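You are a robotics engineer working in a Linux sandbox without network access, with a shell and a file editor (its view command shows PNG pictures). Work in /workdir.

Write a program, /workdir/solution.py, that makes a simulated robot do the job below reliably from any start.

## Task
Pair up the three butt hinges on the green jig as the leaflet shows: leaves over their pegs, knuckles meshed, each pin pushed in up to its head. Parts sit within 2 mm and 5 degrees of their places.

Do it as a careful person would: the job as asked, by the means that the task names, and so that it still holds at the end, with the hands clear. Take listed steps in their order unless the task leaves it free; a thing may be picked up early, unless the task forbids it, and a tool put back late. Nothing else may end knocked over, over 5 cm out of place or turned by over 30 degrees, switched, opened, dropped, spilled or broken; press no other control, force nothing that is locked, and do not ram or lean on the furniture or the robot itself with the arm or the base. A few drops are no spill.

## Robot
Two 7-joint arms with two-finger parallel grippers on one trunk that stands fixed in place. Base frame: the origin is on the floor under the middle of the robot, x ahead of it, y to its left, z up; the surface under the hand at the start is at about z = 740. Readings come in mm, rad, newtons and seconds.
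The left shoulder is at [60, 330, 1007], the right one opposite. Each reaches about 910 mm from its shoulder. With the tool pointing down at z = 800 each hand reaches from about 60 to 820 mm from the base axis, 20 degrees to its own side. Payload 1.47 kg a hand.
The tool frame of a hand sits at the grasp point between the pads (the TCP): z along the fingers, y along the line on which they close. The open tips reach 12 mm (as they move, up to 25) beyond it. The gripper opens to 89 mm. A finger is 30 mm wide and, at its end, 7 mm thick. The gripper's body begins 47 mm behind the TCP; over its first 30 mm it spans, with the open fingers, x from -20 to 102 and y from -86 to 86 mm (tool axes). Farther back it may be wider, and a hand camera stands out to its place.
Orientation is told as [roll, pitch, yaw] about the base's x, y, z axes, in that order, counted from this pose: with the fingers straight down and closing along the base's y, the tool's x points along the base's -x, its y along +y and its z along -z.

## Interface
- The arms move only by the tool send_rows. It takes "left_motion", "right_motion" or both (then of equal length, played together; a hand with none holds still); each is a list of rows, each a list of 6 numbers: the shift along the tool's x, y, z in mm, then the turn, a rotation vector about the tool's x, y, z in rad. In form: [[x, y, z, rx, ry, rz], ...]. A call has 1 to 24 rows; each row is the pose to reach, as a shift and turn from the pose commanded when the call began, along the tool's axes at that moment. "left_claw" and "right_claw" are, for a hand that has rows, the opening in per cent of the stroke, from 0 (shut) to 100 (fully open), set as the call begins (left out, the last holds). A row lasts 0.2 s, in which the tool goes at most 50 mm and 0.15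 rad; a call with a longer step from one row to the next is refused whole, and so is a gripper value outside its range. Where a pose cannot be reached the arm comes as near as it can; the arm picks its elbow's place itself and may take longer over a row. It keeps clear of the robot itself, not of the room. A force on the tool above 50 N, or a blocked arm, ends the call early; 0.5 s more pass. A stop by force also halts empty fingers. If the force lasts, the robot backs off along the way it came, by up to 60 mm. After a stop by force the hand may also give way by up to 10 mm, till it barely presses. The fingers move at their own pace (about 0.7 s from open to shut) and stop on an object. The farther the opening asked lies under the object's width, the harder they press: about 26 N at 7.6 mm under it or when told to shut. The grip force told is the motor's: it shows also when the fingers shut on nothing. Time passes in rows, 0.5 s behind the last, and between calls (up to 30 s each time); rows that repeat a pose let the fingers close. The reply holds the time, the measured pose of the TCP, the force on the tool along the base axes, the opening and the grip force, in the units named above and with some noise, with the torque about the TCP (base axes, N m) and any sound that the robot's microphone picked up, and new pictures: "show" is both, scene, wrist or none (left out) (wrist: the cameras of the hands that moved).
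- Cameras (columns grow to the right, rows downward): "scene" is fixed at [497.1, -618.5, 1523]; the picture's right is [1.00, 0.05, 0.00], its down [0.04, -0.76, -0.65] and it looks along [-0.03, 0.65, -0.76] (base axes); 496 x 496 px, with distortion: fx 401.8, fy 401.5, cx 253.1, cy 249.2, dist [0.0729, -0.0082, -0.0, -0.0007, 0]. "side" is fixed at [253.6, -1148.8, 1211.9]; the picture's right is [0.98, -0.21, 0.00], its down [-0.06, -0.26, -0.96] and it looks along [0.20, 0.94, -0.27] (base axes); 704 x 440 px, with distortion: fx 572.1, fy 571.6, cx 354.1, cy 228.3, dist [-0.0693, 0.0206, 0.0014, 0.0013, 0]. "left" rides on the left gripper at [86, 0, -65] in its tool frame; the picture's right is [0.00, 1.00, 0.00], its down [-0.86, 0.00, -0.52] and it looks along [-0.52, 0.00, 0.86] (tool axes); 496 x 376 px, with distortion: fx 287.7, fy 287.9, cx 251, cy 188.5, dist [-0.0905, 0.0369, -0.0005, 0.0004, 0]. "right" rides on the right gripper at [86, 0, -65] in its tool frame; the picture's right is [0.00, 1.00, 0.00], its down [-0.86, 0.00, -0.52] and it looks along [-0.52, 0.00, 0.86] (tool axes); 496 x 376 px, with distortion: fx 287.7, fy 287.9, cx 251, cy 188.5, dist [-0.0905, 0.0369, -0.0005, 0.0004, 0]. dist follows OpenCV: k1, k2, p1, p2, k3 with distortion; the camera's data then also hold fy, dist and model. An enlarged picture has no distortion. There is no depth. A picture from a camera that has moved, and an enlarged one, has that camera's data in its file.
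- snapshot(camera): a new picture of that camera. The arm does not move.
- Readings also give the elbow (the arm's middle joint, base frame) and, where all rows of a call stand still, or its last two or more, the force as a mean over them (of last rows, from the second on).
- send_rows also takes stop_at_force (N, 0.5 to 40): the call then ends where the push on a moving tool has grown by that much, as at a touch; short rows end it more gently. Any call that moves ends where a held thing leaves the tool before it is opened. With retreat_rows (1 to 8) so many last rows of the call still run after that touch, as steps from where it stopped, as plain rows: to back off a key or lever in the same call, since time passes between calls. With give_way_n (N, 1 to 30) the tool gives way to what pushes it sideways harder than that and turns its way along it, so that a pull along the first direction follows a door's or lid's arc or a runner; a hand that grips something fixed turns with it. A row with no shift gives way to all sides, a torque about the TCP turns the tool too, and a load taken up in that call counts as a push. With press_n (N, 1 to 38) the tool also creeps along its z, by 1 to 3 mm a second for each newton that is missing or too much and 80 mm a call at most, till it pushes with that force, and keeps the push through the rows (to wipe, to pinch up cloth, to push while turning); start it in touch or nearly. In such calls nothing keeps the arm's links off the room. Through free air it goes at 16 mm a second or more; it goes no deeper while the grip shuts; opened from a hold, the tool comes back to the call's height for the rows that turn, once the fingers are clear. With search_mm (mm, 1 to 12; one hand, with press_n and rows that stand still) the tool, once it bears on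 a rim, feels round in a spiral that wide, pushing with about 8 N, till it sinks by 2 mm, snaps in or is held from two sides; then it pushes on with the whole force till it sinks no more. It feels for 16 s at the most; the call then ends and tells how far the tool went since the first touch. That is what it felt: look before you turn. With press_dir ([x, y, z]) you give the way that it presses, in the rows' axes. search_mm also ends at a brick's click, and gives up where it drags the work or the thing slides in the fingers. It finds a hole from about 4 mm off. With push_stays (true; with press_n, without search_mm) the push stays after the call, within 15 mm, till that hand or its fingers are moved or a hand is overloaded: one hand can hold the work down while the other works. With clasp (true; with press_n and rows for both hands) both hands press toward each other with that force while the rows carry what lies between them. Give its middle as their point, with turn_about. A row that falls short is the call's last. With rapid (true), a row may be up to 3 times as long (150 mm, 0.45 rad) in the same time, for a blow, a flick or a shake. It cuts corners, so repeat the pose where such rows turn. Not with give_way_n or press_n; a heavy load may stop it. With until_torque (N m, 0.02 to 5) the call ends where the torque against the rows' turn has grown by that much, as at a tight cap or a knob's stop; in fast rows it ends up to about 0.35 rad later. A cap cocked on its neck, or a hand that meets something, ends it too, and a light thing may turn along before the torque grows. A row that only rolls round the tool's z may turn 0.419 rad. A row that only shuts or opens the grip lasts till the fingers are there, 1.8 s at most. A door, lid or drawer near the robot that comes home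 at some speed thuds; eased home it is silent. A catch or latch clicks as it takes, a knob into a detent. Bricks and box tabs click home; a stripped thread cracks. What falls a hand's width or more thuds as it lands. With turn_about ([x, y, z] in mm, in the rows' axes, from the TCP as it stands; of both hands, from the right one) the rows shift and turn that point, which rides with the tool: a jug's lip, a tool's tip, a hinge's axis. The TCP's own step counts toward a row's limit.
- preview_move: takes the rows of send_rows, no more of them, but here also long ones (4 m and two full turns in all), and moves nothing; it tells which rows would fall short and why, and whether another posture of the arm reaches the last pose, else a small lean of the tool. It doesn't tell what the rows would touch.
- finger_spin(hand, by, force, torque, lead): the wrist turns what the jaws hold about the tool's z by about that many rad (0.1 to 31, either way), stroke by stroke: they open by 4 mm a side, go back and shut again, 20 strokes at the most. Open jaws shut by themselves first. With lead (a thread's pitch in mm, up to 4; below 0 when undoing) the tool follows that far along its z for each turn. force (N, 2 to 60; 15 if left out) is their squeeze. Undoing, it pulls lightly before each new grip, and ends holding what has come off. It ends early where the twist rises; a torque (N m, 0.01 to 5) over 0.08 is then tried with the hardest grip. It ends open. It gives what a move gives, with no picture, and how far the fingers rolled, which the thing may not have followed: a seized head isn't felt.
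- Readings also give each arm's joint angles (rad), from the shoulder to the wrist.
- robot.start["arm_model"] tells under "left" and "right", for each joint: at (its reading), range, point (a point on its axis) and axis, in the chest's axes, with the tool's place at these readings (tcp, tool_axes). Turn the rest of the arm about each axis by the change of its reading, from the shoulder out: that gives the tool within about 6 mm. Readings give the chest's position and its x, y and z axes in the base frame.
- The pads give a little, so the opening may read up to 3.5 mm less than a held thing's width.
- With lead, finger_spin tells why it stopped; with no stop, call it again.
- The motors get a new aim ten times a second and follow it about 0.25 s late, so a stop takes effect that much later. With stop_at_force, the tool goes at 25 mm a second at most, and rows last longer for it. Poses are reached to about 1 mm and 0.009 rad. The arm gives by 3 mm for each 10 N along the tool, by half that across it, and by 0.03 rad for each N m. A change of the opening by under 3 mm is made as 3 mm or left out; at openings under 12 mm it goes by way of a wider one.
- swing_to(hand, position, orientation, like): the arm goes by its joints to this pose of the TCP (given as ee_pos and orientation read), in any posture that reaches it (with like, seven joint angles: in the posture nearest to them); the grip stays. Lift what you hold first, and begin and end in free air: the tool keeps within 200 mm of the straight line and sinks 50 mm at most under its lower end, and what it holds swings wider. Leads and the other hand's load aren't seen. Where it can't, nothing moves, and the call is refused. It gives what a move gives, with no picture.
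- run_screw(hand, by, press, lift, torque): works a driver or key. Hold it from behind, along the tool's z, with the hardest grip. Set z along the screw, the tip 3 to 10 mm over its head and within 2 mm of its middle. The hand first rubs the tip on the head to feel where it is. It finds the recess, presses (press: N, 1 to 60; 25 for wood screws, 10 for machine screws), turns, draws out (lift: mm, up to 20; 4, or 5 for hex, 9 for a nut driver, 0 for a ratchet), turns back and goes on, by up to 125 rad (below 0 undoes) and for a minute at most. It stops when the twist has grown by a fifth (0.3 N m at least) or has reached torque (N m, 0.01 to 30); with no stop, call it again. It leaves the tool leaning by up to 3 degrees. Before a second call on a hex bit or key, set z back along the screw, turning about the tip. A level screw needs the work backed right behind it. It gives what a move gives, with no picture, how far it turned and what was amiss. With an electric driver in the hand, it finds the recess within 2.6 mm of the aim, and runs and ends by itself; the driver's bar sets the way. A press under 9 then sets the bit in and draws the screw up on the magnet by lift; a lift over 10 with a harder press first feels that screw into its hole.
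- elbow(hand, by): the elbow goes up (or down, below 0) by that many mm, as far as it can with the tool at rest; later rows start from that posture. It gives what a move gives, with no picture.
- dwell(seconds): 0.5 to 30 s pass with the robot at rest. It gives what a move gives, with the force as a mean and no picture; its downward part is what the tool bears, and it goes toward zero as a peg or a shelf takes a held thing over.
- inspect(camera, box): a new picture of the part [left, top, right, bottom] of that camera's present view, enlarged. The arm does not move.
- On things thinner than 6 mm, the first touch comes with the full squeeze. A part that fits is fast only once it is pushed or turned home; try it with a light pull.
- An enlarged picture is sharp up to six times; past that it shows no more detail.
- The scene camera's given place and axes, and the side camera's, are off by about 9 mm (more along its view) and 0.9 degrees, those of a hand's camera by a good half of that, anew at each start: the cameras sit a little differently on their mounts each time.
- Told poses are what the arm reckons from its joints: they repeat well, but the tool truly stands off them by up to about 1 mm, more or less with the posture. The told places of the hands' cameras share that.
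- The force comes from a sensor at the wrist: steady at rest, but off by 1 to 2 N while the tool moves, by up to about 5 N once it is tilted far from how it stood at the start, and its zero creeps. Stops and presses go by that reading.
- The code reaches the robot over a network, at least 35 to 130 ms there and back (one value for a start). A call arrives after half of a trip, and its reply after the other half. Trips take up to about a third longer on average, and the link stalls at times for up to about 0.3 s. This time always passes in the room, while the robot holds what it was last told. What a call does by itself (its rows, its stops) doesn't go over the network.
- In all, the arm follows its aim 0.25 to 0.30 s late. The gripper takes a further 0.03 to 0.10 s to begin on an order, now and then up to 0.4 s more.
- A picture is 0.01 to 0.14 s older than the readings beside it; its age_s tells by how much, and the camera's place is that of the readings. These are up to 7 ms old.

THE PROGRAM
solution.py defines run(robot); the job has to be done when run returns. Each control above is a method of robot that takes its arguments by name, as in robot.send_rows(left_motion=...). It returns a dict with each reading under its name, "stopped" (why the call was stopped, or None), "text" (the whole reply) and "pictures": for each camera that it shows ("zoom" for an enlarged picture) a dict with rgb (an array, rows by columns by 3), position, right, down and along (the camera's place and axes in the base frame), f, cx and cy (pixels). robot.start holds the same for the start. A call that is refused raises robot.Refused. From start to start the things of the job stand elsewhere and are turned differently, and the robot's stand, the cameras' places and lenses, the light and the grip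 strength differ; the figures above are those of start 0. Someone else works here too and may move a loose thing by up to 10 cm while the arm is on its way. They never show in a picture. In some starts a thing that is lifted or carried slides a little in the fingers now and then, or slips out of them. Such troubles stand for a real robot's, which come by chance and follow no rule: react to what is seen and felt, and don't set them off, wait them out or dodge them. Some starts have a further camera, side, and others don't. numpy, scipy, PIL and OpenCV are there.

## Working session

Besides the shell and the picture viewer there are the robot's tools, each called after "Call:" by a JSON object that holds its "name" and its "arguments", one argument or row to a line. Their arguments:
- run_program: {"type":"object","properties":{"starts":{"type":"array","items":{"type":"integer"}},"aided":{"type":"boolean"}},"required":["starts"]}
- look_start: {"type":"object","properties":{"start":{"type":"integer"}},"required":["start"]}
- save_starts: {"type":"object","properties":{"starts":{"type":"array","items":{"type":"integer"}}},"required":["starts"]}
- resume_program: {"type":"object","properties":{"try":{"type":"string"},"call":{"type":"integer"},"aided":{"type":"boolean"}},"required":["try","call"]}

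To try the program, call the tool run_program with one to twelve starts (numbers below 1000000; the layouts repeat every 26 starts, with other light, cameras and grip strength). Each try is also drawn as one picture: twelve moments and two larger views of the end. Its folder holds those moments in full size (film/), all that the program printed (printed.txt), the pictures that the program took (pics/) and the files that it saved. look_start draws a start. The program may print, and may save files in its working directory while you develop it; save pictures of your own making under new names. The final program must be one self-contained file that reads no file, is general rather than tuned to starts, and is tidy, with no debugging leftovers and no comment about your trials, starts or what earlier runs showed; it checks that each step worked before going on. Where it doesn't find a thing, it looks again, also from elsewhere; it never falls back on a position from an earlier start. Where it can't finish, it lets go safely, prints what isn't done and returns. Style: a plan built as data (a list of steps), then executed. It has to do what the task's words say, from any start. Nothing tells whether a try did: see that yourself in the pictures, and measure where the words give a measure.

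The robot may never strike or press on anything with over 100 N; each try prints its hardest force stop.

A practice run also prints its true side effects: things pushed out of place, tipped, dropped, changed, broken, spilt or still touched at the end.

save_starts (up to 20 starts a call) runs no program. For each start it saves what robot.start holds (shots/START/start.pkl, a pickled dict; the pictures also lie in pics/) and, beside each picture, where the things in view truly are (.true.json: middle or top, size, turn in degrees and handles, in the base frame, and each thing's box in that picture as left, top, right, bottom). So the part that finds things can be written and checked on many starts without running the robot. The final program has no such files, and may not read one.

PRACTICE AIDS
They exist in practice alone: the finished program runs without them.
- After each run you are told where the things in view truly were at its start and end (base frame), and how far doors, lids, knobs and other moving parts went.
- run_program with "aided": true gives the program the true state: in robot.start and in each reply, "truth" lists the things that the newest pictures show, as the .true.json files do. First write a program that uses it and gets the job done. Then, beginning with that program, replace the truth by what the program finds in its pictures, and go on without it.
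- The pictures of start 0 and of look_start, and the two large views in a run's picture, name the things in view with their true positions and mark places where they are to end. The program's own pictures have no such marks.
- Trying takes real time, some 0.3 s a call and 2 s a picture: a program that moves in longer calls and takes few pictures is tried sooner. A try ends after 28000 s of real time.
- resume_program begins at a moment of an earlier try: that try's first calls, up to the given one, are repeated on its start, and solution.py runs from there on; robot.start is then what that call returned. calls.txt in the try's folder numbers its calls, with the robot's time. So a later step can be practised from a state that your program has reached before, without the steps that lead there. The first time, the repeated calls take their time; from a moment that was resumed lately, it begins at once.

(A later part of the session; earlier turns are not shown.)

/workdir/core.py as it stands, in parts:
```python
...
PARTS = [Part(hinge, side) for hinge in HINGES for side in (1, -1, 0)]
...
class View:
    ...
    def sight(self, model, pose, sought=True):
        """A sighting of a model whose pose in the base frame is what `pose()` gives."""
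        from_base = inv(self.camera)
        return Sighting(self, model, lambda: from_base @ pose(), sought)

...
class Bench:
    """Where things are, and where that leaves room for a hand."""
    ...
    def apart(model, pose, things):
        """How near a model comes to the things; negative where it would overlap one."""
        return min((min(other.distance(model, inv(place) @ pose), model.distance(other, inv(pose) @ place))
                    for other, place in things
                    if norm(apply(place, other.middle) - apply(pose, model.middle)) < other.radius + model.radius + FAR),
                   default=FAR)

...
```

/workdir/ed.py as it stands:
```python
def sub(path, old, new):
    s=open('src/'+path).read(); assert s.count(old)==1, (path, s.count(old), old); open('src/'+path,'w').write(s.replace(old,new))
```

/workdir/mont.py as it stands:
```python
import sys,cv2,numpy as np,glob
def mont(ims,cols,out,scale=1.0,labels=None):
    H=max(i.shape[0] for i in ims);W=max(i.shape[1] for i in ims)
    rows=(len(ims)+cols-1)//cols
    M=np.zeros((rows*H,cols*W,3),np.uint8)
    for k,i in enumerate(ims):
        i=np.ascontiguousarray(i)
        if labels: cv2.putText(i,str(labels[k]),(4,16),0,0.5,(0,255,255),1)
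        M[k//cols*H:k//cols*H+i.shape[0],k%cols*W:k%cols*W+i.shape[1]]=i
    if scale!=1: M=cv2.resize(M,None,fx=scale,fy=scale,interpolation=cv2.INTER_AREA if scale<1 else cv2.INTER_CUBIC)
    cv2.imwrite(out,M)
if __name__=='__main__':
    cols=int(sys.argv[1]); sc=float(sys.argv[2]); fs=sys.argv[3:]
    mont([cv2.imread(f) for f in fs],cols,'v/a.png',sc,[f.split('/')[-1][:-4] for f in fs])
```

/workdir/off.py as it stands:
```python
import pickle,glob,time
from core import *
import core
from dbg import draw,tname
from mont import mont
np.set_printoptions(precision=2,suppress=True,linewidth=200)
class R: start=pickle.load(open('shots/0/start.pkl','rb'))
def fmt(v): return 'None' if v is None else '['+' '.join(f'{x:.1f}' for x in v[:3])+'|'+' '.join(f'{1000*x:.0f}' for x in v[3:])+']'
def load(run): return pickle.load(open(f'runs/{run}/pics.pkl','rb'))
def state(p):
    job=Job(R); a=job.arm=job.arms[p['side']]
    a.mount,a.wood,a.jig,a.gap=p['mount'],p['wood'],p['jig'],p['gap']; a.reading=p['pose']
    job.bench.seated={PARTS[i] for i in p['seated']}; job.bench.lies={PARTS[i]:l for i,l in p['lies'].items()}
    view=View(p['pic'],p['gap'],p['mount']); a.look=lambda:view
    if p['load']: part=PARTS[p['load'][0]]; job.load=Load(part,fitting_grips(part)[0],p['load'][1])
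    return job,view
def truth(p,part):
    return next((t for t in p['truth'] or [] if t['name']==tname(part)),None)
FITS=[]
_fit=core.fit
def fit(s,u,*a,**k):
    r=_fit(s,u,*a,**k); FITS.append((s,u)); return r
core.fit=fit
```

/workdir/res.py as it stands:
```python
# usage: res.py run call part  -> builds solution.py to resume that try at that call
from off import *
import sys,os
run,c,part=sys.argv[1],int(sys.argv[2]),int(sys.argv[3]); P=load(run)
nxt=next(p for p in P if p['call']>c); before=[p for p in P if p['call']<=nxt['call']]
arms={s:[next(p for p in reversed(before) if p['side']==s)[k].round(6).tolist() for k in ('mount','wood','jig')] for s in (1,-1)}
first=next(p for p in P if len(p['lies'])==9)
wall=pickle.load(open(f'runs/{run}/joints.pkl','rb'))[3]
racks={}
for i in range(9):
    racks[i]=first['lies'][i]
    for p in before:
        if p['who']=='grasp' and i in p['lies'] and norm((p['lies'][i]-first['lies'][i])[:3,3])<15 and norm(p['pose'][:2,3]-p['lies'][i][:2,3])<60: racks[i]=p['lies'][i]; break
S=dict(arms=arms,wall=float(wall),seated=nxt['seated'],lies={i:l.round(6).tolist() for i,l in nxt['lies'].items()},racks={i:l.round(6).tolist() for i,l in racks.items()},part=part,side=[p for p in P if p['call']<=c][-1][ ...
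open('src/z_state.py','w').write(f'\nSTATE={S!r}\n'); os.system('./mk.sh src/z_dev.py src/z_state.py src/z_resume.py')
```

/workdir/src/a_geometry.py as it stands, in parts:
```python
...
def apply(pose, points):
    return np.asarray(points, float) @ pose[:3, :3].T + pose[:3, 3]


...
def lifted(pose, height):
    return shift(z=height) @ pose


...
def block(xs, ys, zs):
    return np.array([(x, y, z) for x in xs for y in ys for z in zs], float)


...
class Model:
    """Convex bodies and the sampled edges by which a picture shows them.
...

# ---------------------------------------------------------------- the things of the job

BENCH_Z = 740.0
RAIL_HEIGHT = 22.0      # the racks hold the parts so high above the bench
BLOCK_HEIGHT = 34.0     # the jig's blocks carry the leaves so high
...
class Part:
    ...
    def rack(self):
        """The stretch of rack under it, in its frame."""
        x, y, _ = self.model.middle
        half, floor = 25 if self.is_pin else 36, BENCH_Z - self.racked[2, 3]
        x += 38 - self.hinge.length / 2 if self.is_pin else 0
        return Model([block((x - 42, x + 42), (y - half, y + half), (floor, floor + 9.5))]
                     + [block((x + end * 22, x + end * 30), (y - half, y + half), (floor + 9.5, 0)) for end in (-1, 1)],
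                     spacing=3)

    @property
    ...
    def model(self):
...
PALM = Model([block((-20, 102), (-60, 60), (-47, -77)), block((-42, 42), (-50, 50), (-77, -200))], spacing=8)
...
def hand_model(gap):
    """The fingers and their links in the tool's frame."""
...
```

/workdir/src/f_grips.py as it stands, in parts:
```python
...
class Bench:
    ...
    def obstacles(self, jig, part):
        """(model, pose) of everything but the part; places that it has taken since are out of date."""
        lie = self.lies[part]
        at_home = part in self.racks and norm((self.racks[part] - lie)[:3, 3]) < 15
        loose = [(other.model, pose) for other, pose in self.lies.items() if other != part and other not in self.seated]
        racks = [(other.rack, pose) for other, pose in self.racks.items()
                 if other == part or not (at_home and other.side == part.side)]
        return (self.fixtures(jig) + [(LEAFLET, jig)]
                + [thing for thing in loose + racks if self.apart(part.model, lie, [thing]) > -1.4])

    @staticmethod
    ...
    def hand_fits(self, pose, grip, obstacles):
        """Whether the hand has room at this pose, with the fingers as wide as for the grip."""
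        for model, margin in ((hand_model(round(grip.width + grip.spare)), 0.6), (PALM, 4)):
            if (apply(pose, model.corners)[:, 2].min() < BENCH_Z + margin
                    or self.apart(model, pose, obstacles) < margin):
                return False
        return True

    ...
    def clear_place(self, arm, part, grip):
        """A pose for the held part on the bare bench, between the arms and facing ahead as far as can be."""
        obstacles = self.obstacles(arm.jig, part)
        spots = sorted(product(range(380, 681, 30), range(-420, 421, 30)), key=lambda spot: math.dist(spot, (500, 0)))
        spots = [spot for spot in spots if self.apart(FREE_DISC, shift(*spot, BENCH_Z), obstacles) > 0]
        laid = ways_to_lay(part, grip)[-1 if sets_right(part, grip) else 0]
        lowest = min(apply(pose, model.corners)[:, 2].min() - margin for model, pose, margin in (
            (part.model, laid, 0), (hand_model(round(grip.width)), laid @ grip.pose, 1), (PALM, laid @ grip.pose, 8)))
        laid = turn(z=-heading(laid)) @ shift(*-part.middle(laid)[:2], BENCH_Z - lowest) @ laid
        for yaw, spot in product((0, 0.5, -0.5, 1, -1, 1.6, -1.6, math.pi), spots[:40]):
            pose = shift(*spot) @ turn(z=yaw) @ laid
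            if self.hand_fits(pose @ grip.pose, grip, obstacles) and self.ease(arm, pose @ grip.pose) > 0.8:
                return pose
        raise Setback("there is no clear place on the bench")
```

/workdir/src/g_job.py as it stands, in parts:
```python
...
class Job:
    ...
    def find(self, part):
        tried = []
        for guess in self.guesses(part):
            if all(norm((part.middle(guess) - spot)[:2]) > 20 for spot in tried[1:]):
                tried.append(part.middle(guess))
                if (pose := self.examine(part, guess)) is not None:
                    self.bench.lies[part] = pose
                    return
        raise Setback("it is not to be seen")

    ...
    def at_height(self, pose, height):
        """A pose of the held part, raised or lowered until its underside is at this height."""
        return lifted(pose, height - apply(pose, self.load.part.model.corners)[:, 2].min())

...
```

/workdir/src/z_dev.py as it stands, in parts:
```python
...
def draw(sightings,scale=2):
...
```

View /workdir/runs/031_start0/film.png

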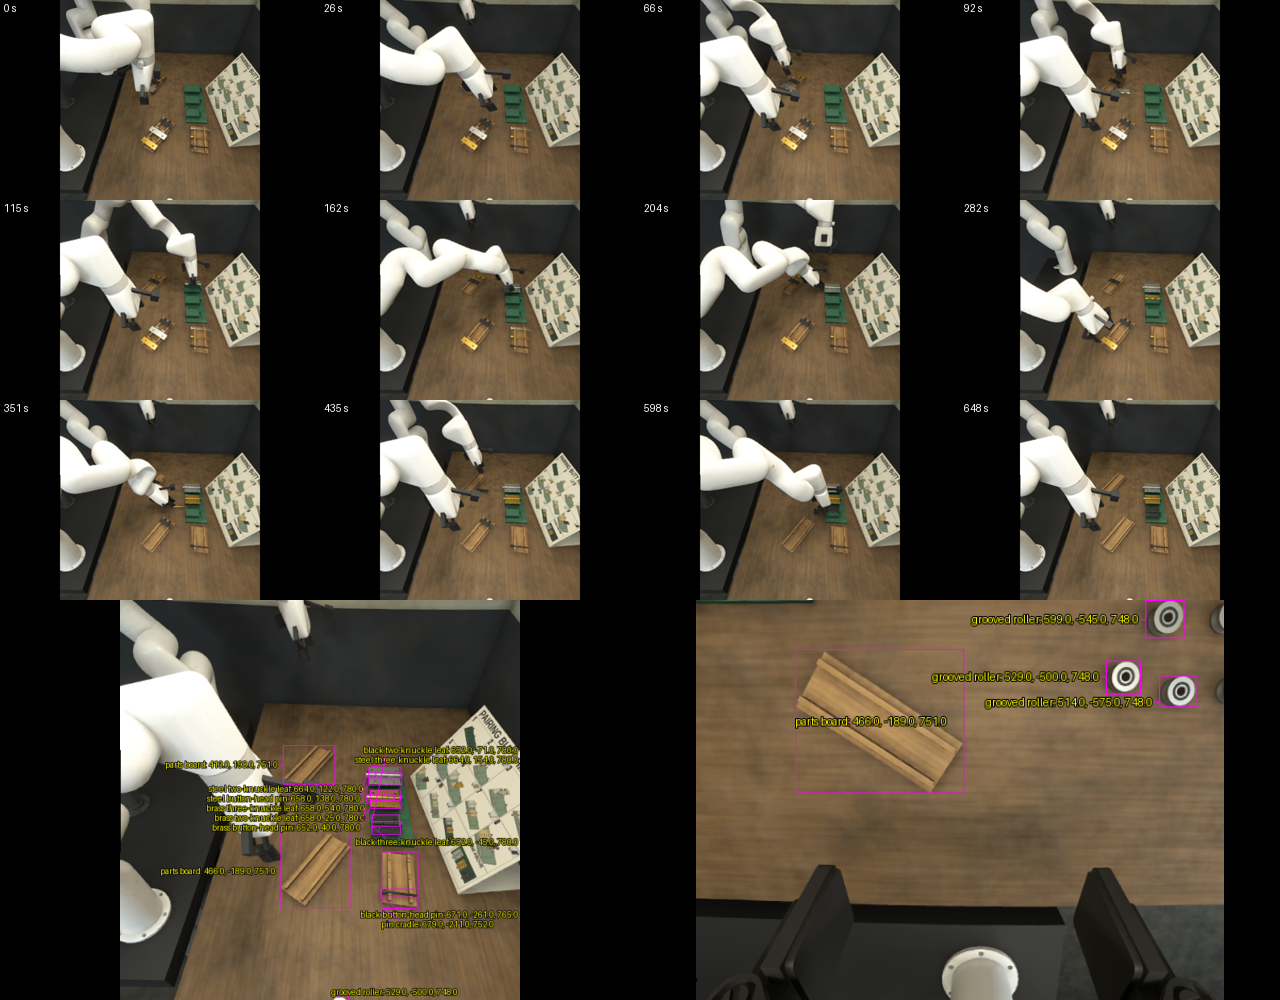

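```bash
cd /workdir && sed -n 317,321p runs/030_start12/calls.txt; sed -n 47,51p runs/030_start7/calls.txt; python res.py 030_start7 48 0
```

```text
317 467.3 s send_rows
318 468.9 s send_rows
319 470.5 s send_rows
320 472.4 s swing_to
321 473.6 s send_rows
47 79.7 s send_rows
48 81.3 s send_rows
49 82.9 s send_rows
50 84.4 s swing_to
51 85.7 s send_rows
```

Call:
{"name": "resume_program", "arguments": {
  "try": "030_start7",
  "call": 48,
  "aided": true
}}

```text
start 7: the program ran to its end; ended at 274 s after 116 calls; force stops 0; side effects: none; picture: runs/032_start7/film.png
truly, at the start (base frame, mm): steel three-knuckle leaf middle [580.0, 228.0, 768.0], turned 124.0 degrees; steel two-knuckle leaf middle [586.0, -152.0, 768.0], turned -95.0 degrees; steel button-head pin middle [737.0, -145.0, 765.0], turned -80.0 degrees; brass three-knuckle leaf middle [499.0, 347.0, 768.0], turned 124.0 degrees; brass two-knuckle leaf middle [580.0, -224.0, 768.0], turned -95.0 degrees; brass button-head pin middle [739.0, -195.0, 765.0], turned -80.0 degrees; black three-knuckle leaf middle [540.0, 288.0, 768.0], turned 124.0 degrees; black two-knuckle leaf middle [592.0, -80.0, 768.0], turned -95.0 degrees; black button-head pin middle [742.0, -245.0, 765.0], turned -80.0 degrees; parts board middle [586.0, -152.0, 751.0], turned -95.0 degrees; parts board middle [540.0, 288.0, 751.0], turned -56.0 degrees; pin cradle middle [737.0, -195.0, 752.0], turned -80.0 degrees; grooved roller middle [579.0, -450.0, 748.0], turned -90.0 degrees
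truly, at the end (base frame, mm): steel three-knuckle leaf middle [714.0, 204.0, 780.0], turned 90.0 degrees; steel two-knuckle leaf middle [586.0, -152.0, 768.0], turned -95.0 degrees; steel button-head pin middle [737.0, -145.0, 765.0], turned -80.0 degrees; brass three-knuckle leaf middle [499.0, 347.0, 768.0], turned 124.0 degrees; brass two-knuckle leaf middle [580.0, -224.0, 768.0], turned -95.0 degrees; brass button-head pin middle [739.0, -195.0, 765.0], turned -80.0 degrees; black three-knuckle leaf middle [540.0, 288.0, 768.0], turned 124.0 degrees; black two-knuckle leaf middle [592.0, -80.0, 768.0], turned -95.0 degrees; black button-head pin middle [742.0, -245.0, 765.0], turned -80.0 degrees; parts board middle [540.0, 288.0, 751.0], turned -56.0 degrees; parts board middle [586.0, -152.0, 751.0], turned -95.0 degrees; grooved roller middle [579.0, -450.0, 748.0], turned -90.0 degrees; grooved roller middle [564.0, -525.0, 748.0], turned -90.0 degrees
All three hinges are paired up.
```

```bash
cd /workdir && grep -v "^   f[0-9]" runs/032_start7/dev.txt | cut -c1-200; python res.py 030_start12 318 7
```

```text
== resume call 0 t None
== lay the steel three-knuckle leaf over its pegs call 1 t None
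  RECOG c8 steel three-knuckle leaf q 0.74 (646 206 745 h67 p6 r28) truth-est [ 0.1 -0.1  1.8] yaw 3 tilt 28
  RECOG c14 steel three-knuckle leaf q 0.74 (646 206 745 h67 p6 r27) truth-est [ 0.2 -0.1  1.7] yaw 3 tilt 28
  GRIP left fitting_grip None
  GRIP right fitting_grip None
  GRIP left righting_grip yaw 2.74 lean 0.30 roll -0.10 width 20 spare 10 ease 1.00
   c19 grasp l [636.8 162.7 770.7] err [-0.4 0.3 0.3|-5 -1 -2] F [0.4, -0.1, 0.0] gap 29.6  
   c20 gap 19.6 F [0.2, -0.2, 0.2] 
  PUTDOWN at (470 -17 745 h-0 p-0 r-7) yaw 1.57 lean -0.30 roll -0.00
   c23 CROSS l dip 12 [-0.48  0.19  1.65] -> [-0.04  0.35  0.73] like [0.   0.36 0.72] err [-0.5 -0.4 -0.2|-0 5 2] True
   c26 set_down l [430.3  -6.8 773.2] err [0.5 -0.1 0.3|-0 -1 -4] F [-0.4, -0.4, -0.1] gap 19.6  
   c27 gap 30.4 F [0.2, 0.0, -0.7] 
  RECOG c35 steel three-knuckle leaf q 0.90 (471 -16 739 h0 p0 r0) truth-est [-0.5 -0.2  1. ] yaw -0 tilt 0
  GRIP left fitting_grip None
  GRIP right fitting_grip None
  GRIP left righting_grip yaw 1.57 lean -0.00 roll -0.00 width 20 spare 10 ease 1.00
   c40 grasp l [431.1 -16.5 767.8] err [0.7 -0.4 -0.3|6 1 -1] F [0.1, -0.1, 0.3] gap 29.6  
   c41 gap 19.6 F [0.1, 0.3, 0.3] 
  PUTDOWN at (470 -16 740 h-0 p-0 r0) yaw 1.57 lean 0.00 roll -0.00
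   c44 CROSS l dip 0 [ 0.01 -0.    0.77] -> [ 0.01 -0.    0.77] like [0.   0.   0.77] err [-0.1 -0.2 -0.4|-5 -2 0] True
   c46 set_down l [430.2 -16.4 767.9] err [-0.3 0.0 0.1|-4 -2 0] F [-0.1, -0.2, 0.5] gap 19.6  
   c47 gap 30.4 F [0.1, -0.3, 0.2] 
  RECOG c55 steel three-knuckle leaf q 0.92 (470 -16 739 h0 p0 r-0) truth-est [-0.2  0.5  1. ] yaw -0 tilt 0
  GRIP left fitting_grip None
  GRIP right fitting_grip None
  GRIP left righting_grip yaw 1.57 lean 0.00 roll -0.00 width 20 spare 10 ease 1.00
   c60 grasp l [429.5 -15.1 769.1] err [-0.2 0.4 0.9|2 3 -1] F [0.1, -0.1, 0.4] gap 29.6  
   c61 gap 19.6 F [0.3, -0.2, 0.2] 
  PUTDOWN at (470 -16 740 h-0 p0 r-0) yaw 1.57 lean -0.00 roll -0.00
   c64 CROSS l dip 0 [ 0.   -0.01  0.77] -> [ 0.   -0.01  0.77] like [-0.   -0.    0.77] err [0.0 -0.2 0.4|-2 0 -4] True
   c66 set_down l [429.5 -15.5 769.5] err [0.0 0.0 0.6|0 -2 -4] F [0.0, 0.0, -0.8] gap 19.6  
   c67 gap 30.4 F [0.1, -0.1, 0.2] 
  RECOG c75 steel three-knuckle leaf q 0.94 (470 -16 739 h0 p0 r-0) truth-est [ 0.3 -0.2  1.4] yaw -0 tilt 0
  GRIP left fitting_grip None
  GRIP right fitting_grip None
  GRIP left righting_grip yaw 1.57 lean -0.00 roll -0.00 width 20 spare 10 ease 1.00
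   c80 grasp l [429.9 -16.1 768.7] err [0.2 -0.5 0.4|-4 0 2] F [-0.1, 0.1, 0.4] gap 29.6  
   c81 gap 19.6 F [0.1, -0.1, 0.4] 
  PUTDOWN at (470 -16 740 h-0 p0 r-0) yaw 1.57 lean -0.00 roll -0.00
   c84 CROSS l dip 0 [ 0.   -0.01  0.76] -> [ 0.   -0.01  0.76] like [-0.   -0.    0.76] err [-0.1 -0.1 0.2|-1 -1 -1] True
   c86 set_down l [430.4 -16.7 768.5] err [0.4 -0.2 0.1|1 6 0] F [0.6, -0.3, 0.7] gap 19.6  
   c87 gap 30.4 F [0.1, 0.0, 0.1] 
  RECOG c95 steel three-knuckle leaf q 0.94 (470 -16 739 h0 p0 r-0) truth-est [-0.2  0.4  0.8] yaw -0 tilt 0
  GRIP left fitting_grip yaw 0.00 lean 0.35 roll -0.04 width 44 spare 10 ease 1.00
   c100 grasp l [470.1   1.1 766.3] err [0.6 0.6 -0.1|2 3 -2] F [0.2, 0.0, 1.4] gap 54.0  
   c101 gap 44.0 F [0.2, 0.3, 4.0] 
   c104 CROSS l dip 0 [-0.02 -0.5   0.4 ] -> [-0.01 -0.07  0.45] like [-0.01 -0.06  0.45] err [-0.4 -0.8 0.3|3 -3 -3] True
  HELD c105 [0.1 0.7 -1.2|8 1 6] sups 85 51 59 truth-est [-0.1  0.3  1.1] yaw 1 tilt 1 
  HELD c107 [0.0 -0.0 -0.1|2 -2 0] sups 84 53 59 truth-est [-0.7  0.4  1.1] yaw 0 tilt 1 
   c108 lower_leaf l [714.3 205.1 802.9] err [-0.2 0.1 0.1|-7 1 3] F [0.0, -0.1, -0.2] gap 44.0  
   c109 gap 55.6 F [0.0, -0.1, 1.3] 
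  SEAT c114 steel three-knuckle leaf [0.3 -0.0 -0.9|-1 -4 -4] truth-est [-0.1  0.3  0.7] yaw 0 tilt 0
END calls 116 t 274.1 cpu 30
FINAL 0.8 348.3 334.3 320.6 325.6 287.6 326.5 125.0 241.8
```

Call:
{"name": "resume_program", "arguments": {
  "try": "030_start12",
  "call": 319,
  "aided": true
}}

```text
start 12: the program ran to its end; ended at 728 s after 104 calls; force stops 0; side effects: none; picture: runs/033_start12/film.png
truly, at the start (base frame, mm): steel three-knuckle leaf middle [582.0, 285.0, 768.0], turned 107.0 degrees; steel two-knuckle leaf middle [506.0, -105.0, 768.0], turned -92.0 degrees; steel button-head pin middle [636.0, -131.0, 765.0], turned -65.0 degrees; brass three-knuckle leaf middle [540.0, 423.0, 768.0], turned 107.0 degrees; brass two-knuckle leaf middle [504.0, -177.0, 768.0], turned -92.0 degrees; brass button-head pin middle [652.0, -179.0, 765.0], turned -65.0 degrees; black three-knuckle leaf middle [561.0, 354.0, 768.0], turned 107.0 degrees; black two-knuckle leaf middle [508.0, -33.0, 768.0], turned -92.0 degrees; black button-head pin middle [668.0, -227.0, 765.0], turned -65.0 degrees; parts board middle [561.0, 354.0, 751.0], turned -73.0 degrees; parts board middle [506.0, -105.0, 751.0], turned -92.0 degrees; pin cradle middle [650.0, -179.0, 752.0], turned -65.0 degrees; grooved roller middle [529.0, -450.0, 748.0], turned -90.0 degrees
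truly, at the end (base frame, mm): steel three-knuckle leaf middle [664.0, 204.0, 780.0], turned 90.0 degrees; steel two-knuckle leaf middle [664.0, 172.0, 780.0], turned -90.0 degrees; steel button-head pin middle [658.0, 188.0, 780.0], turned -90.0 degrees; brass three-knuckle leaf middle [658.0, 104.0, 780.0], turned 90.0 degrees; brass two-knuckle leaf middle [658.0, 75.0, 780.0], turned -90.0 degrees; brass button-head pin middle [652.0, 90.0, 780.0], turned -90.0 degrees; black three-knuckle leaf middle [652.0, 5.0, 780.0], turned 90.0 degrees; black two-knuckle leaf middle [576.0, -17.0, 742.0], turned 26.0 degrees; black button-head pin middle [668.0, -227.0, 765.0], turned -65.0 degrees; parts board middle [561.0, 354.0, 751.0], turned -73.0 degrees; parts board middle [506.0, -105.0, 751.0], turned -92.0 degrees; grooved roller middle [529.0, -450.0, 748.0], turned -90.0 degrees; pin cradle middle [650.0, -179.0, 752.0], turned -65.0 degrees; grooved roller middle [514.0, -525.0, 748.0], turned -90.0 degrees; grooved roller middle [599.0, -495.0, 748.0], turned -90.0 degrees
Could not lay the black two-knuckle leaf over its pegs: the fingers met something.
Could not lay the black two-knuckle leaf over its pegs: the fingers met something.
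Could not lay the black two-knuckle leaf over its pegs: the fingers met something.
Could not lay the black two-knuckle leaf over its pegs: the fingers met something.
Could not lay the black two-knuckle leaf over its pegs: the fingers met something.
Could not lay the black two-knuckle leaf over its pegs: the fingers met something.
Could not lay the black two-knuckle leaf over its pegs: the fingers met something.
Could not lay the black two-knuckle leaf over its pegs: the fingers met something.
Not done: lay the black two-knuckle leaf over its pegs
```

```bash
cd /workdir && grep -v "^   f[0-9]" runs/033_start12/dev.txt | cut -c1-200
```

```text
== resume call 0 t None
== lay the black two-knuckle leaf over its pegs call 1 t None
  RECOG c7 black two-knuckle leaf q 0.81 (565 -23 750 h-64 p-1 r171) truth-est [0.7 0.4 0.3] yaw 180 tilt 164
  RECOG c13 black two-knuckle leaf q 0.78 (565 -23 750 h-64 p-1 r169) truth-est [0.8 0.4 0.6] yaw 180 tilt 164
  GRIP right fitting_grip None
  GRIP left fitting_grip None
  GRIP right righting_grip None
  GRIP left righting_grip None
  GRIP right any_grip yaw -2.68 lean -0.00 roll -0.01 width 14 spare 10 ease 1.00
   c18 grasp r [547.1 -14.4 787.1] err [-0.9 -0.0 20.2|-8 -10 4] F [0.2, 0.2, 0.7] gap 23.9 stopped in row 3 (right hand): the force on the tool changed by as much as was asked; the  SHORT
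SETBACK c18 lay the black two-knuckle leaf over its pegs : Setback the fingers met something
== lay the black two-knuckle leaf over its pegs call 18 t 506.9
  RECOG c25 black two-knuckle leaf q 0.76 (565 -23 750 h-64 p-2 r169) truth-est [0.9 0.2 0.3] yaw 180 tilt 164
  GRIP right fitting_grip None
  GRIP left fitting_grip None
  GRIP right righting_grip None
  GRIP left righting_grip None
  GRIP right any_grip yaw -2.68 lean 0.00 roll -0.03 width 14 spare 10 ease 1.00
   c30 grasp r [547.7 -14.9 787.2] err [0.8 0.4 19.6|-10 -2 0] F [-0.2, 0.0, 0.9] gap 23.7 stopped in row 3 (right hand): the force on the tool changed by as much as was asked; the  SHORT
SETBACK c30 lay the black two-knuckle leaf over its pegs : Setback the fingers met something
== lay the black two-knuckle leaf over its pegs call 30 t 539.2
  RECOG c37 black two-knuckle leaf q 0.77 (565 -23 749 h-64 p-0 r169) truth-est [0.8 0.3 1.2] yaw 180 tilt 164
  GRIP right fitting_grip None
  GRIP left fitting_grip None
  GRIP right righting_grip None
  GRIP left righting_grip None
  GRIP right any_grip yaw 0.46 lean -0.00 roll 0.01 width 14 spare 10 ease 1.00
   c42 grasp r [547.3 -15.2 787.6] err [-0.0 -0.4 20.6|-0 12 0] F [-0.6, 0.1, 0.4] gap 24.4 stopped in row 3 (right hand): the force on the tool changed by as much as was asked; the  SHORT
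SETBACK c42 lay the black two-knuckle leaf over its pegs : Setback the fingers met something
== lay the black two-knuckle leaf over its pegs call 42 t 570.5
  RECOG c49 black two-knuckle leaf q 0.77 (565 -23 749 h-64 p-1 r171) truth-est [0.6 0.3 1. ] yaw 180 tilt 164
  GRIP right fitting_grip None
  GRIP left fitting_grip None
  GRIP right righting_grip None
  GRIP left righting_grip None
  GRIP right any_grip yaw 0.46 lean 0.00 roll 0.02 width 14 spare 10 ease 1.00
   c54 grasp r [548.2 -15.1 787.6] err [0.4 -0.2 21.0|0 16 -2] F [-0.3, 0.3, 0.3] gap 23.7 stopped in row 3 (right hand): the force on the tool changed by as much as was asked; the  SHORT
SETBACK c54 lay the black two-knuckle leaf over its pegs : Setback the fingers met something
== lay the black two-knuckle leaf over its pegs call 54 t 596.5
  RECOG c61 black two-knuckle leaf q 0.74 (565 -22 748 h-64 p-0 r172) truth-est [0.7 0.1 1.7] yaw 180 tilt 164
  GRIP right fitting_grip None
  GRIP left fitting_grip None
  GRIP right righting_grip None
  GRIP left righting_grip None
  GRIP right any_grip yaw -2.68 lean 0.00 roll -0.00 width 14 spare 10 ease 1.00
   c66 grasp r [559.8 -41.  787.5] err [-0.8 0.8 20.0|0 -2 -0] F [-0.1, 0.6, 0.6] gap 24.4 stopped in row 3 (right hand): the force on the tool changed by as much as was asked; the  SHORT
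SETBACK c66 lay the black two-knuckle leaf over its pegs : Setback the fingers met something
== lay the black two-knuckle leaf over its pegs call 66 t 626.9
  RECOG c73 black two-knuckle leaf q 0.75 (565 -23 750 h-64 p-1 r168) truth-est [0.6 0.4 0.6] yaw 180 tilt 164
  GRIP right fitting_grip None
  GRIP left fitting_grip None
  GRIP right righting_grip None
  GRIP left righting_grip None
  GRIP right any_grip yaw -2.68 lean -0.00 roll -0.02 width 14 spare 10 ease 1.00
   c78 grasp r [561.9 -41.2 775.4] err [-0.4 0.1 8.6|-4 -0 -4] F [0.5, 0.0, 0.3] gap 24.4 stopped in row 7 (right hand): the force on the tool changed by as much as was asked; the  SHORT
SETBACK c78 lay the black two-knuckle leaf over its pegs : Setback the fingers met something
== lay the black two-knuckle leaf over its pegs call 78 t 663.5
  RECOG c85 black two-knuckle leaf q 0.79 (565 -23 749 h-64 p-1 r171) truth-est [0.7 0.3 0.6] yaw 180 tilt 164
  GRIP right fitting_grip None
  GRIP left fitting_grip None
  GRIP right righting_grip None
  GRIP left righting_grip None
  GRIP right any_grip yaw 0.46 lean 0.00 roll 0.02 width 14 spare 10 ease 1.00
   c90 grasp r [561.5 -42.6 775.3] err [0.3 -0.6 8.3|-1 5 -0] F [0.0, 0.3, 0.4] gap 24.8 stopped in row 7 (right hand): the force on the tool changed by as much as was asked; the  SHORT
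SETBACK c90 lay the black two-knuckle leaf over its pegs : Setback the fingers met something
== lay the black two-knuckle leaf over its pegs call 90 t 694.9
  RECOG c97 black two-knuckle leaf q 0.74 (565 -22 750 h-64 p-0 r168) truth-est [0.9 0.3 0.8] yaw 180 tilt 164
  GRIP right fitting_grip None
  GRIP left fitting_grip None
  GRIP right righting_grip None
  GRIP left righting_grip None
  GRIP right any_grip yaw 0.46 lean -0.00 roll 0.00 width 14 spare 10 ease 1.00
   c102 grasp r [560.3 -41.8 775.5] err [-0.4 -0.1 7.9|3 2 2] F [-0.1, 0.1, 0.8] gap 24.4 stopped in row 8 (right hand): the force on the tool changed by as much as was asked; the  SHORT
SETBACK c102 lay the black two-knuckle leaf over its pegs : Setback the fingers met something
END calls 104 t 727.9 cpu 97
FINAL 0.2 0.2 1.1 0.4 0.4 1.1 0.2 85.0 220.6
```

```bash
cd /workdir && python - <<'E'
import json,glob,numpy as np,math
for s in range(13):
    T={}
    for f in glob.glob(f'shots/{s}/pics/*.true.json'):
        d=json.load(open(f)); d=d if isinstance(d,list) else d.get('things',d)
        for t in d: T[t['name']+('L' if t['name']=='parts board' and t['centre'][1]>0 else '')]=t
    o=[]
    for b,names in (('parts boardL','three-knuckle leaf'),('parts board','two-knuckle leaf'),('pin cradle','button-head pin')):
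        if b not in T: continue
        B=T[b]; a=math.radians(B['yaw']+90); R=np.array([[math.cos(a),math.sin(a)],[-math.sin(a),math.cos(a)]])
        o.append(f"{B['size']} "+' '.join(str((R@(np.array(T[f+' '+names]['centre'])-B['centre'])[:2]).round().astype(int)) for f in ('steel','brass','black')))
    if s<4: print(s,' | '.join(o))
E
ls runs/033_start12/*.jpg | head -60 | tail -12; grep -n "grasp \[" runs/033_start12/dev.txt | head -3
```

```text
0 [208.0, 80.0, 22.0] [  0 -72] [ 1 71] [0 0] | [208.0, 80.0, 22.0] [0 0] [ -1 -72] [ 0 72] | [144.0, 84.0, 25.0] [ 9 50] [ 3 -1] [ -3 -50]
1 [208.0, 80.0, 22.0] [ -1 -72] [ 0 72] [0 0] | [208.0, 80.0, 22.0] [0 0] [  1 -72] [-1 72] | [144.0, 84.0, 25.0] [ 8 49] [ 2 -1] [ -4 -51]
2 [208.0, 80.0, 22.0] [ -1 -72] [ 1 72] [0 0] | [208.0, 80.0, 22.0] [0 0] [  0 -71] [ 0 73]
3 [208.0, 80.0, 22.0] [  1 -72] [ 1 72] [0 0]
runs/033_start12/f049.jpg
runs/033_start12/f050.jpg
runs/033_start12/f051.jpg
runs/033_start12/f052.jpg
runs/033_start12/f053.jpg
runs/033_start12/f054.jpg
runs/033_start12/f055.jpg
runs/033_start12/f056.jpg
runs/033_start12/f057.jpg
runs/033_start12/f058.jpg
runs/033_start12/f059.jpg
runs/033_start12/f060.jpg
50:   f41 grasp [0.2 -0.6 0.0|-14 6 -3]  sup 0.50/0.7
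86:   f68 grasp [0.3 0.7 -0.2|-3 10 0]  sup 0.49/0.7
135:   f108 grasp [0.4 0.4 -0.4|-11 2 -0]  sup 0.71/1.0
```

```bash
cd /workdir && python - <<'E'
from off import *
P=load('033_start12'); part=PARTS[7]; ims=[]
import re
S=eval(open('src/z_state.py').read().split('=',1)[1])
for p in [q for q in P if q['call'] in (12,13,14,17,65)]:
    job,v=state(p); racks={PARTS[i]:np.array(l) for i,l in S['racks'].items()}
    ss=[v.sight(q.rack,lambda l=l:l,sought=False) for q,l in racks.items() if q.side<0]
    ims.append(draw(ss,2)[0])
    print(p['call'],Bench.apart(part.model,job.bench.lies[part],[(part.rack,racks[part])]),racks[part][:3,3])
mont(ims[:2],2,'v/a.png',0.8)
E
```

```text
13 30.0 [508.26 -20.28 761.2 ]
17 -2.2178407034161793 [508.26 -20.28 761.2 ]
65 -2.20526067117882 [508.26 -20.28 761.2 ]
```

View /workdir/v/a.png

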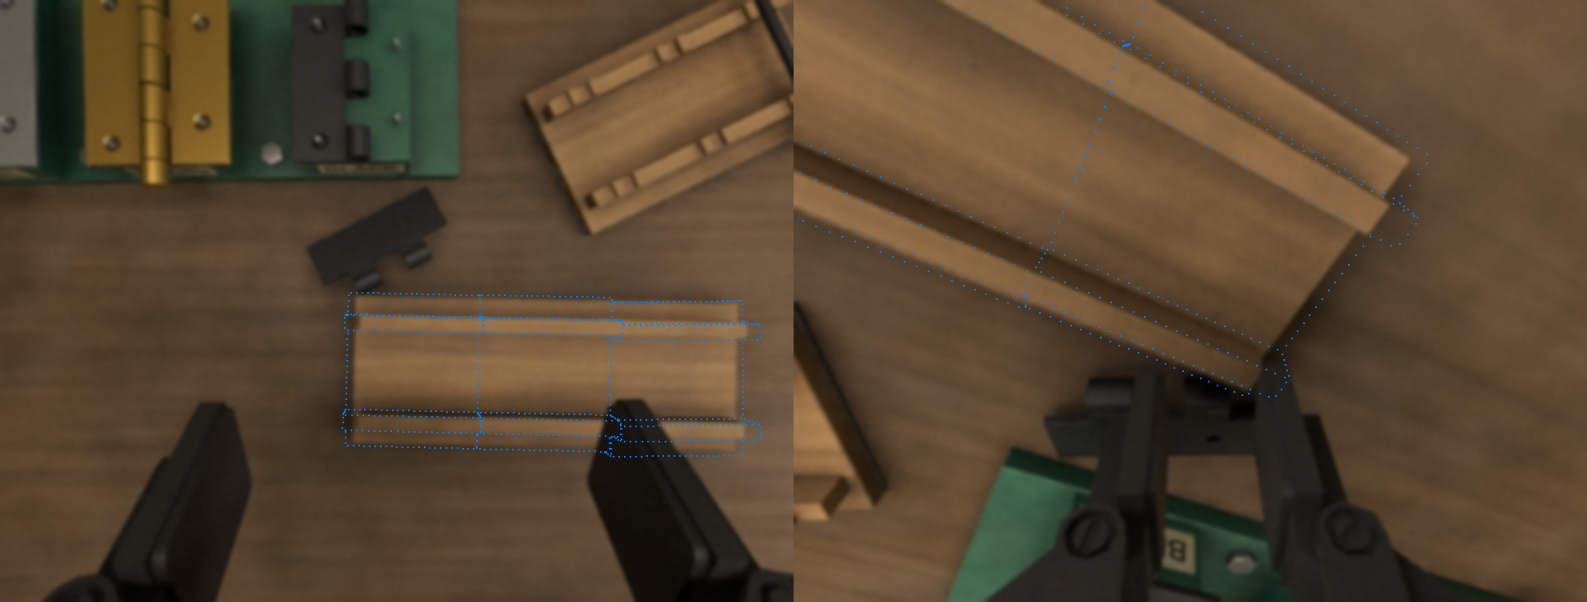

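```bash
cd /workdir && python - <<'E'
from ed import sub
sub('a_geometry.py','''        return Model([block((x - 42, x + 42), (y - half, y + half), (floor, floor + 9.5))]
                     + [block((x + end * 22, x + end * 30), (y - half, y + half), (floor + 9.5, 0)) for end in (-1, 1)],
                     spacing=3)
''','''        rails = [block((x + end * 22, x + end * 30), (y - half, y + half), (floor + 9.5, 0)) for end in (-1, 1)]
        return Model(rails + [block((x - 41, x + 41), (y - half, y + half), (floor, floor + 9.5))], spacing=3)
''')
sub('f_grips.py','''                + [thing for thing in loose + racks if self.apart(part.model, lie, [thing]) > -1.4])
''','''                + [thing for thing in loose if self.apart(part.model, lie, [thing]) > -1.4]
                + [thing for thing in racks if self.apart(part.model, lie, [thing]) > -3.5])
''')
sub('f_grips.py','''            if (apply(pose, model.corners)[:, 2].min() < BENCH_Z + margin
                    or self.apart(model, pose, obstacles) < margin):
''','''            if underside(model, pose) < BENCH_Z + margin - 0.6 or self.apart(model, pose, obstacles) < margin:
''')
sub('f_grips.py','''        lowest = min(apply(pose, model.corners)[:, 2].min() - margin for model, pose, margin in (
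            (part.model, laid, 0), (hand_model(round(grip.width)), laid @ grip.pose, 1), (PALM, laid @ grip.pose, 8)))
''','''        lowest = min(underside(part.model, laid), underside(hand_model(round(grip.width)), laid @ grip.pose) - 1,
                     underside(PALM, laid @ grip.pose) - 8)
''')
sub('a_geometry.py','''

# ---------------------------------------------------------------- the things of the job
''','''

def underside(model, pose):
    """Height of a model's lowest corner."""
    return apply(pose, model.corners)[:, 2].min()


# ---------------------------------------------------------------- the things of the job
''')
sub('g_job.py','''height - apply(pose, self.load.part.model.corners)[:, 2].min())''','''height - underside(self.load.part.model, pose))''')
sub('g_job.py','''                    self.bench.lies[part] = pose
                    return
''','''                    self.bench.lies[part] = lifted(pose, max(0, BENCH_Z - underside(part.model, pose)))
                    return
''')
E
python res.py 030_start12 318 7
```

```text
(no output)
```

Call:
{"name": "resume_program", "arguments": {
  "try": "030_start12",
  "call": 319,
  "aided": true
}}

```text
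start 12: the program ran to its end; ended at 1972 s after 721 calls; force stops 0; side effects: none; picture: runs/034_start12/film.png
truly, at the start (base frame, mm): steel three-knuckle leaf middle [582.0, 285.0, 768.0], turned 107.0 degrees; steel two-knuckle leaf middle [506.0, -105.0, 768.0], turned -92.0 degrees; steel button-head pin middle [636.0, -131.0, 765.0], turned -65.0 degrees; brass three-knuckle leaf middle [540.0, 423.0, 768.0], turned 107.0 degrees; brass two-knuckle leaf middle [504.0, -177.0, 768.0], turned -92.0 degrees; brass button-head pin middle [652.0, -179.0, 765.0], turned -65.0 degrees; black three-knuckle leaf middle [561.0, 354.0, 768.0], turned 107.0 degrees; black two-knuckle leaf middle [508.0, -33.0, 768.0], turned -92.0 degrees; black button-head pin middle [668.0, -227.0, 765.0], turned -65.0 degrees; parts board middle [561.0, 354.0, 751.0], turned -73.0 degrees; parts board middle [506.0, -105.0, 751.0], turned -92.0 degrees; pin cradle middle [650.0, -179.0, 752.0], turned -65.0 degrees; grooved roller middle [529.0, -450.0, 748.0], turned -90.0 degrees
truly, at the end (base frame, mm): steel three-knuckle leaf middle [664.0, 204.0, 780.0], turned 90.0 degrees; steel two-knuckle leaf middle [664.0, 172.0, 780.0], turned -90.0 degrees; steel button-head pin middle [658.0, 188.0, 780.0], turned -90.0 degrees; brass three-knuckle leaf middle [658.0, 104.0, 780.0], turned 90.0 degrees; brass two-knuckle leaf middle [658.0, 75.0, 780.0], turned -90.0 degrees; brass button-head pin middle [652.0, 90.0, 780.0], turned -90.0 degrees; black three-knuckle leaf middle [652.0, 5.0, 780.0], turned 90.0 degrees; black two-knuckle leaf middle [501.0, 87.0, 742.0], turned 92.0 degrees; black button-head pin middle [668.0, -227.0, 765.0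], turned -65.0 degrees; parts board middle [561.0, 354.0, 751.0], turned -73.0 degrees; parts board middle [506.0, -105.0, 751.0], turned -92.0 degrees; grooved roller middle [529.0, -450.0, 748.0], turned -90.0 degrees; pin cradle middle [650.0, -179.0, 752.0], turned -65.0 degrees; grooved roller middle [514.0, -525.0, 748.0], turned -90.0 degrees; grooved roller middle [599.0, -495.0, 748.0], turned -90.0 degrees
Could not lay the black two-knuckle leaf over its pegs: there is no grip that would put it in place.
Could not lay the black two-knuckle leaf over its pegs: there is no grip that would put it in place.
Could not lay the black two-knuckle leaf over its pegs: there is no grip that would put it in place.
Could not lay the black two-knuckle leaf over its pegs: the fingers met something.
Could not lay the black two-knuckle leaf over its pegs: there is no grip that would put it in place.
Could not lay the black two-knuckle leaf over its pegs: there is no grip that would put it in place.
Could not lay the black two-knuckle leaf over its pegs: there is no grip that would put it in place.
Could not lay the black two-knuckle leaf over its pegs: there is no grip that would put it in place.
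Not done: lay the black two-knuckle leaf over its pegs
```

```bash
cd /workdir && grep -v "^   f[0-9]" runs/034_start12/dev.txt | cut -c1-170 | head -70
```

```text
== resume call 0 t None
== lay the black two-knuckle leaf over its pegs call 1 t None
  RECOG c7 black two-knuckle leaf q 0.78 (565 -22 751 h-64 p-1 r169) truth-est [ 0.9  0.2 -0.4] yaw 180 tilt 164
  RECOG c13 black two-knuckle leaf q 0.79 (565 -23 748 h-64 p-0 r172) truth-est [0.7 0.3 1.5] yaw 180 tilt 164
  GRIP right fitting_grip None
  GRIP left fitting_grip None
  GRIP right righting_grip None
  GRIP left righting_grip None
  GRIP right any_grip yaw -2.68 lean 0.30 roll -0.00 width 14 spare 10 ease 1.00
   c18 grasp r [569.  -38.4 772.7] err [1.0 -0.2 0.9|3 -3 -5] F [1.4, 0.0, 2.9] gap 23.9  
   c19 gap 14.4 F [-0.3, 0.7, 1.9] 
  PUTDOWN at (500 77 752 h-0 p0 r178) yaw -1.57 lean 0.20 roll -0.00
   c22 CROSS r dip 11 [ 0.41 -0.24  1.62] -> [-0.04 -0.13  1.36] like [-0.01 -0.14  1.36] err [-0.1 -0.8 -0.1|-0 3 -2] True
   c25 set_down r [515.5  70.  771.9] err [-0.3 -0.5 -0.8|0 -1 -4] F [0.2, 0.1, -0.2] gap 14.4  
   c26 gap 24.8 F [0.2, 0.2, 0.3] 
  RECOG c34 black two-knuckle leaf q 0.82 (500 77 751 h0 p0 r167) truth-est [ 0.2 -0.1 -0.1] yaw 180 tilt 164
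  GRIP right fitting_grip None
  GRIP left fitting_grip None
  GRIP right righting_grip None
  GRIP left righting_grip None
  GRIP right any_grip yaw -1.56 lean -0.00 roll 0.01 width 14 spare 10 ease 1.00
   c39 grasp r [485.   67.  768.1] err [-0.1 0.1 0.4|5 2 2] F [-0.4, 0.0, -0.2] gap 24.8  
   c40 gap 14.4 F [-0.2, 0.0, -0.3] 
  PUTDOWN at (500 77 756 h-0 p0 r-176) yaw -1.57 lean -0.30 roll -0.00
   c43 CROSS r dip 1 [-0.04 -0.01  0.91] -> [0.02 0.4  0.59] like [0.02 0.4  0.59] err [0.1 -0.6 -0.3|-1 2 3] True
   c45 set_down r [485.4  60.1 769.4] err [0.8 0.4 1.7|-2 4 1] F [-0.2, 0.3, 0.0] gap 14.4 stopped in row 12 (right hand): the force on the tool changed by as much as was
   c46 gap 24.8 F [0.0, 0.1, -0.3] 
  RECOG c54 black two-knuckle leaf q 0.79 (501 77 751 h1 p-1 r167) truth-est [ 0.2 -0.4  0.3] yaw -180 tilt 164
  GRIP right fitting_grip None
  GRIP left fitting_grip None
  GRIP right righting_grip None
  GRIP left righting_grip None
  GRIP right any_grip yaw -1.55 lean 0.00 roll -0.01 width 14 spare 10 ease 1.00
   c59 grasp r [486.3  66.8 768.8] err [0.0 0.8 0.6|-1 -4 -1] F [-0.3, 0.1, -0.2] gap 23.7  
   c60 gap 14.4 F [-0.3, 0.0, -0.4] 
  PUTDOWN at (500 77 756 h0 p-0 r-176) yaw -1.57 lean -0.30 roll -0.00
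   c63 CROSS r dip 1 [-0.05  0.01  0.91] -> [0.02 0.41 0.6 ] like [0.02 0.41 0.59] err [-0.7 -0.2 -0.5|0 0 3] True
   c65 set_down r [485.1  60.6 769. ] err [0.3 0.3 0.8|-3 -5 -6] F [-0.8, 0.0, 1.1] gap 14.4  
   c66 gap 24.8 F [1.3, 0.5, 1.9] 
  RECOG c74 black two-knuckle leaf q 0.74 (501 77 751 h0 p-0 r166) truth-est [ 0.5 -0.1 -0.1] yaw 180 tilt 164
  GRIP right fitting_grip None
  GRIP left fitting_grip None
  GRIP right righting_grip None
  GRIP left righting_grip None
  GRIP right any_grip yaw -1.57 lean 0.00 roll -0.00 width 14 spare 10 ease 1.00
   c79 grasp r [485.6  66.5 768.2] err [-0.3 0.3 0.4|0 -8 -7] F [0.1, 0.7, -0.4] gap 23.7  
   c80 gap 14.4 F [0.2, 1.0, 0.5] 
  PUTDOWN at (500 77 756 h0 p0 r-177) yaw -1.57 lean -0.30 roll -0.00
   c83 CROSS r dip 0 [-0.04  0.01  0.92] -> [0.02 0.41 0.6 ] like [0.02 0.42 0.59] err [-0.4 -0.2 -0.3|-5 5 1] True
   c85 set_down r [484.7  59.9 769. ] err [0.2 -0.1 1.2|3 3 -3] F [0.6, 1.4, 1.3] gap 14.4  
   c86 gap 24.8 F [1.6, 0.0, 2.5] 
  RECOG c94 black two-knuckle leaf q 0.74 (500 76 751 h-2 p-1 r165) truth-est [-0.1 -0.  -0. ] yaw 180 tilt 164
  GRIP right fitting_grip None
  GRIP left fitting_grip None
  GRIP right righting_grip None
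  GRIP left righting_grip None
  GRIP right any_grip yaw -1.60 lean 0.00 roll -0.01 width 14 spare 10 ease 1.00
   c99 grasp r [483.9  65.  769. ] err [-0.6 -0.0 0.6|-3 -2 -3] F [0.1, 0.5, -0.4] gap 24.8  
   c100 gap 14.4 F [-0.1, 0.6, -0.3] 
SETBACK c101 lay the black two-knuckle leaf over its pegs : Setback there is no grip that would put it in place
== lay the black two-knuckle leaf over its pegs call 101 t 693.8
  PUTDOWN at (500 77 756 h0 p-0 r-178) yaw -1.57 lean -0.30 roll -0.00
   c103 CROSS r dip 1 [-0.04  0.02  0.9 ] -> [0.02 0.4  0.59] like [0.02 0.41 0.6 ] err [-0.3 0.4 0.1|1 1 0] True
   c105 set_down r [484.2  60.  769.3] err [0.1 0.5 1.4|1 3 -1] F [0.1, 0.4, 0.4] gap 14.4 stopped in row 13 (right hand): the force on the tool changed by as much as was
   c106 gap 24.8 F [-0.1, 0.6, 0.0] 
  RECOG c114 black two-knuckle leaf q 0.79 (499 76 751 h-0 p1 r166) truth-est [-0.1 -0.5 -0.1] yaw -180 tilt 164
  GRIP right fitting_grip None
  GRIP left fitting_grip None
  GRIP right righting_grip None
  GRIP left righting_grip None
```

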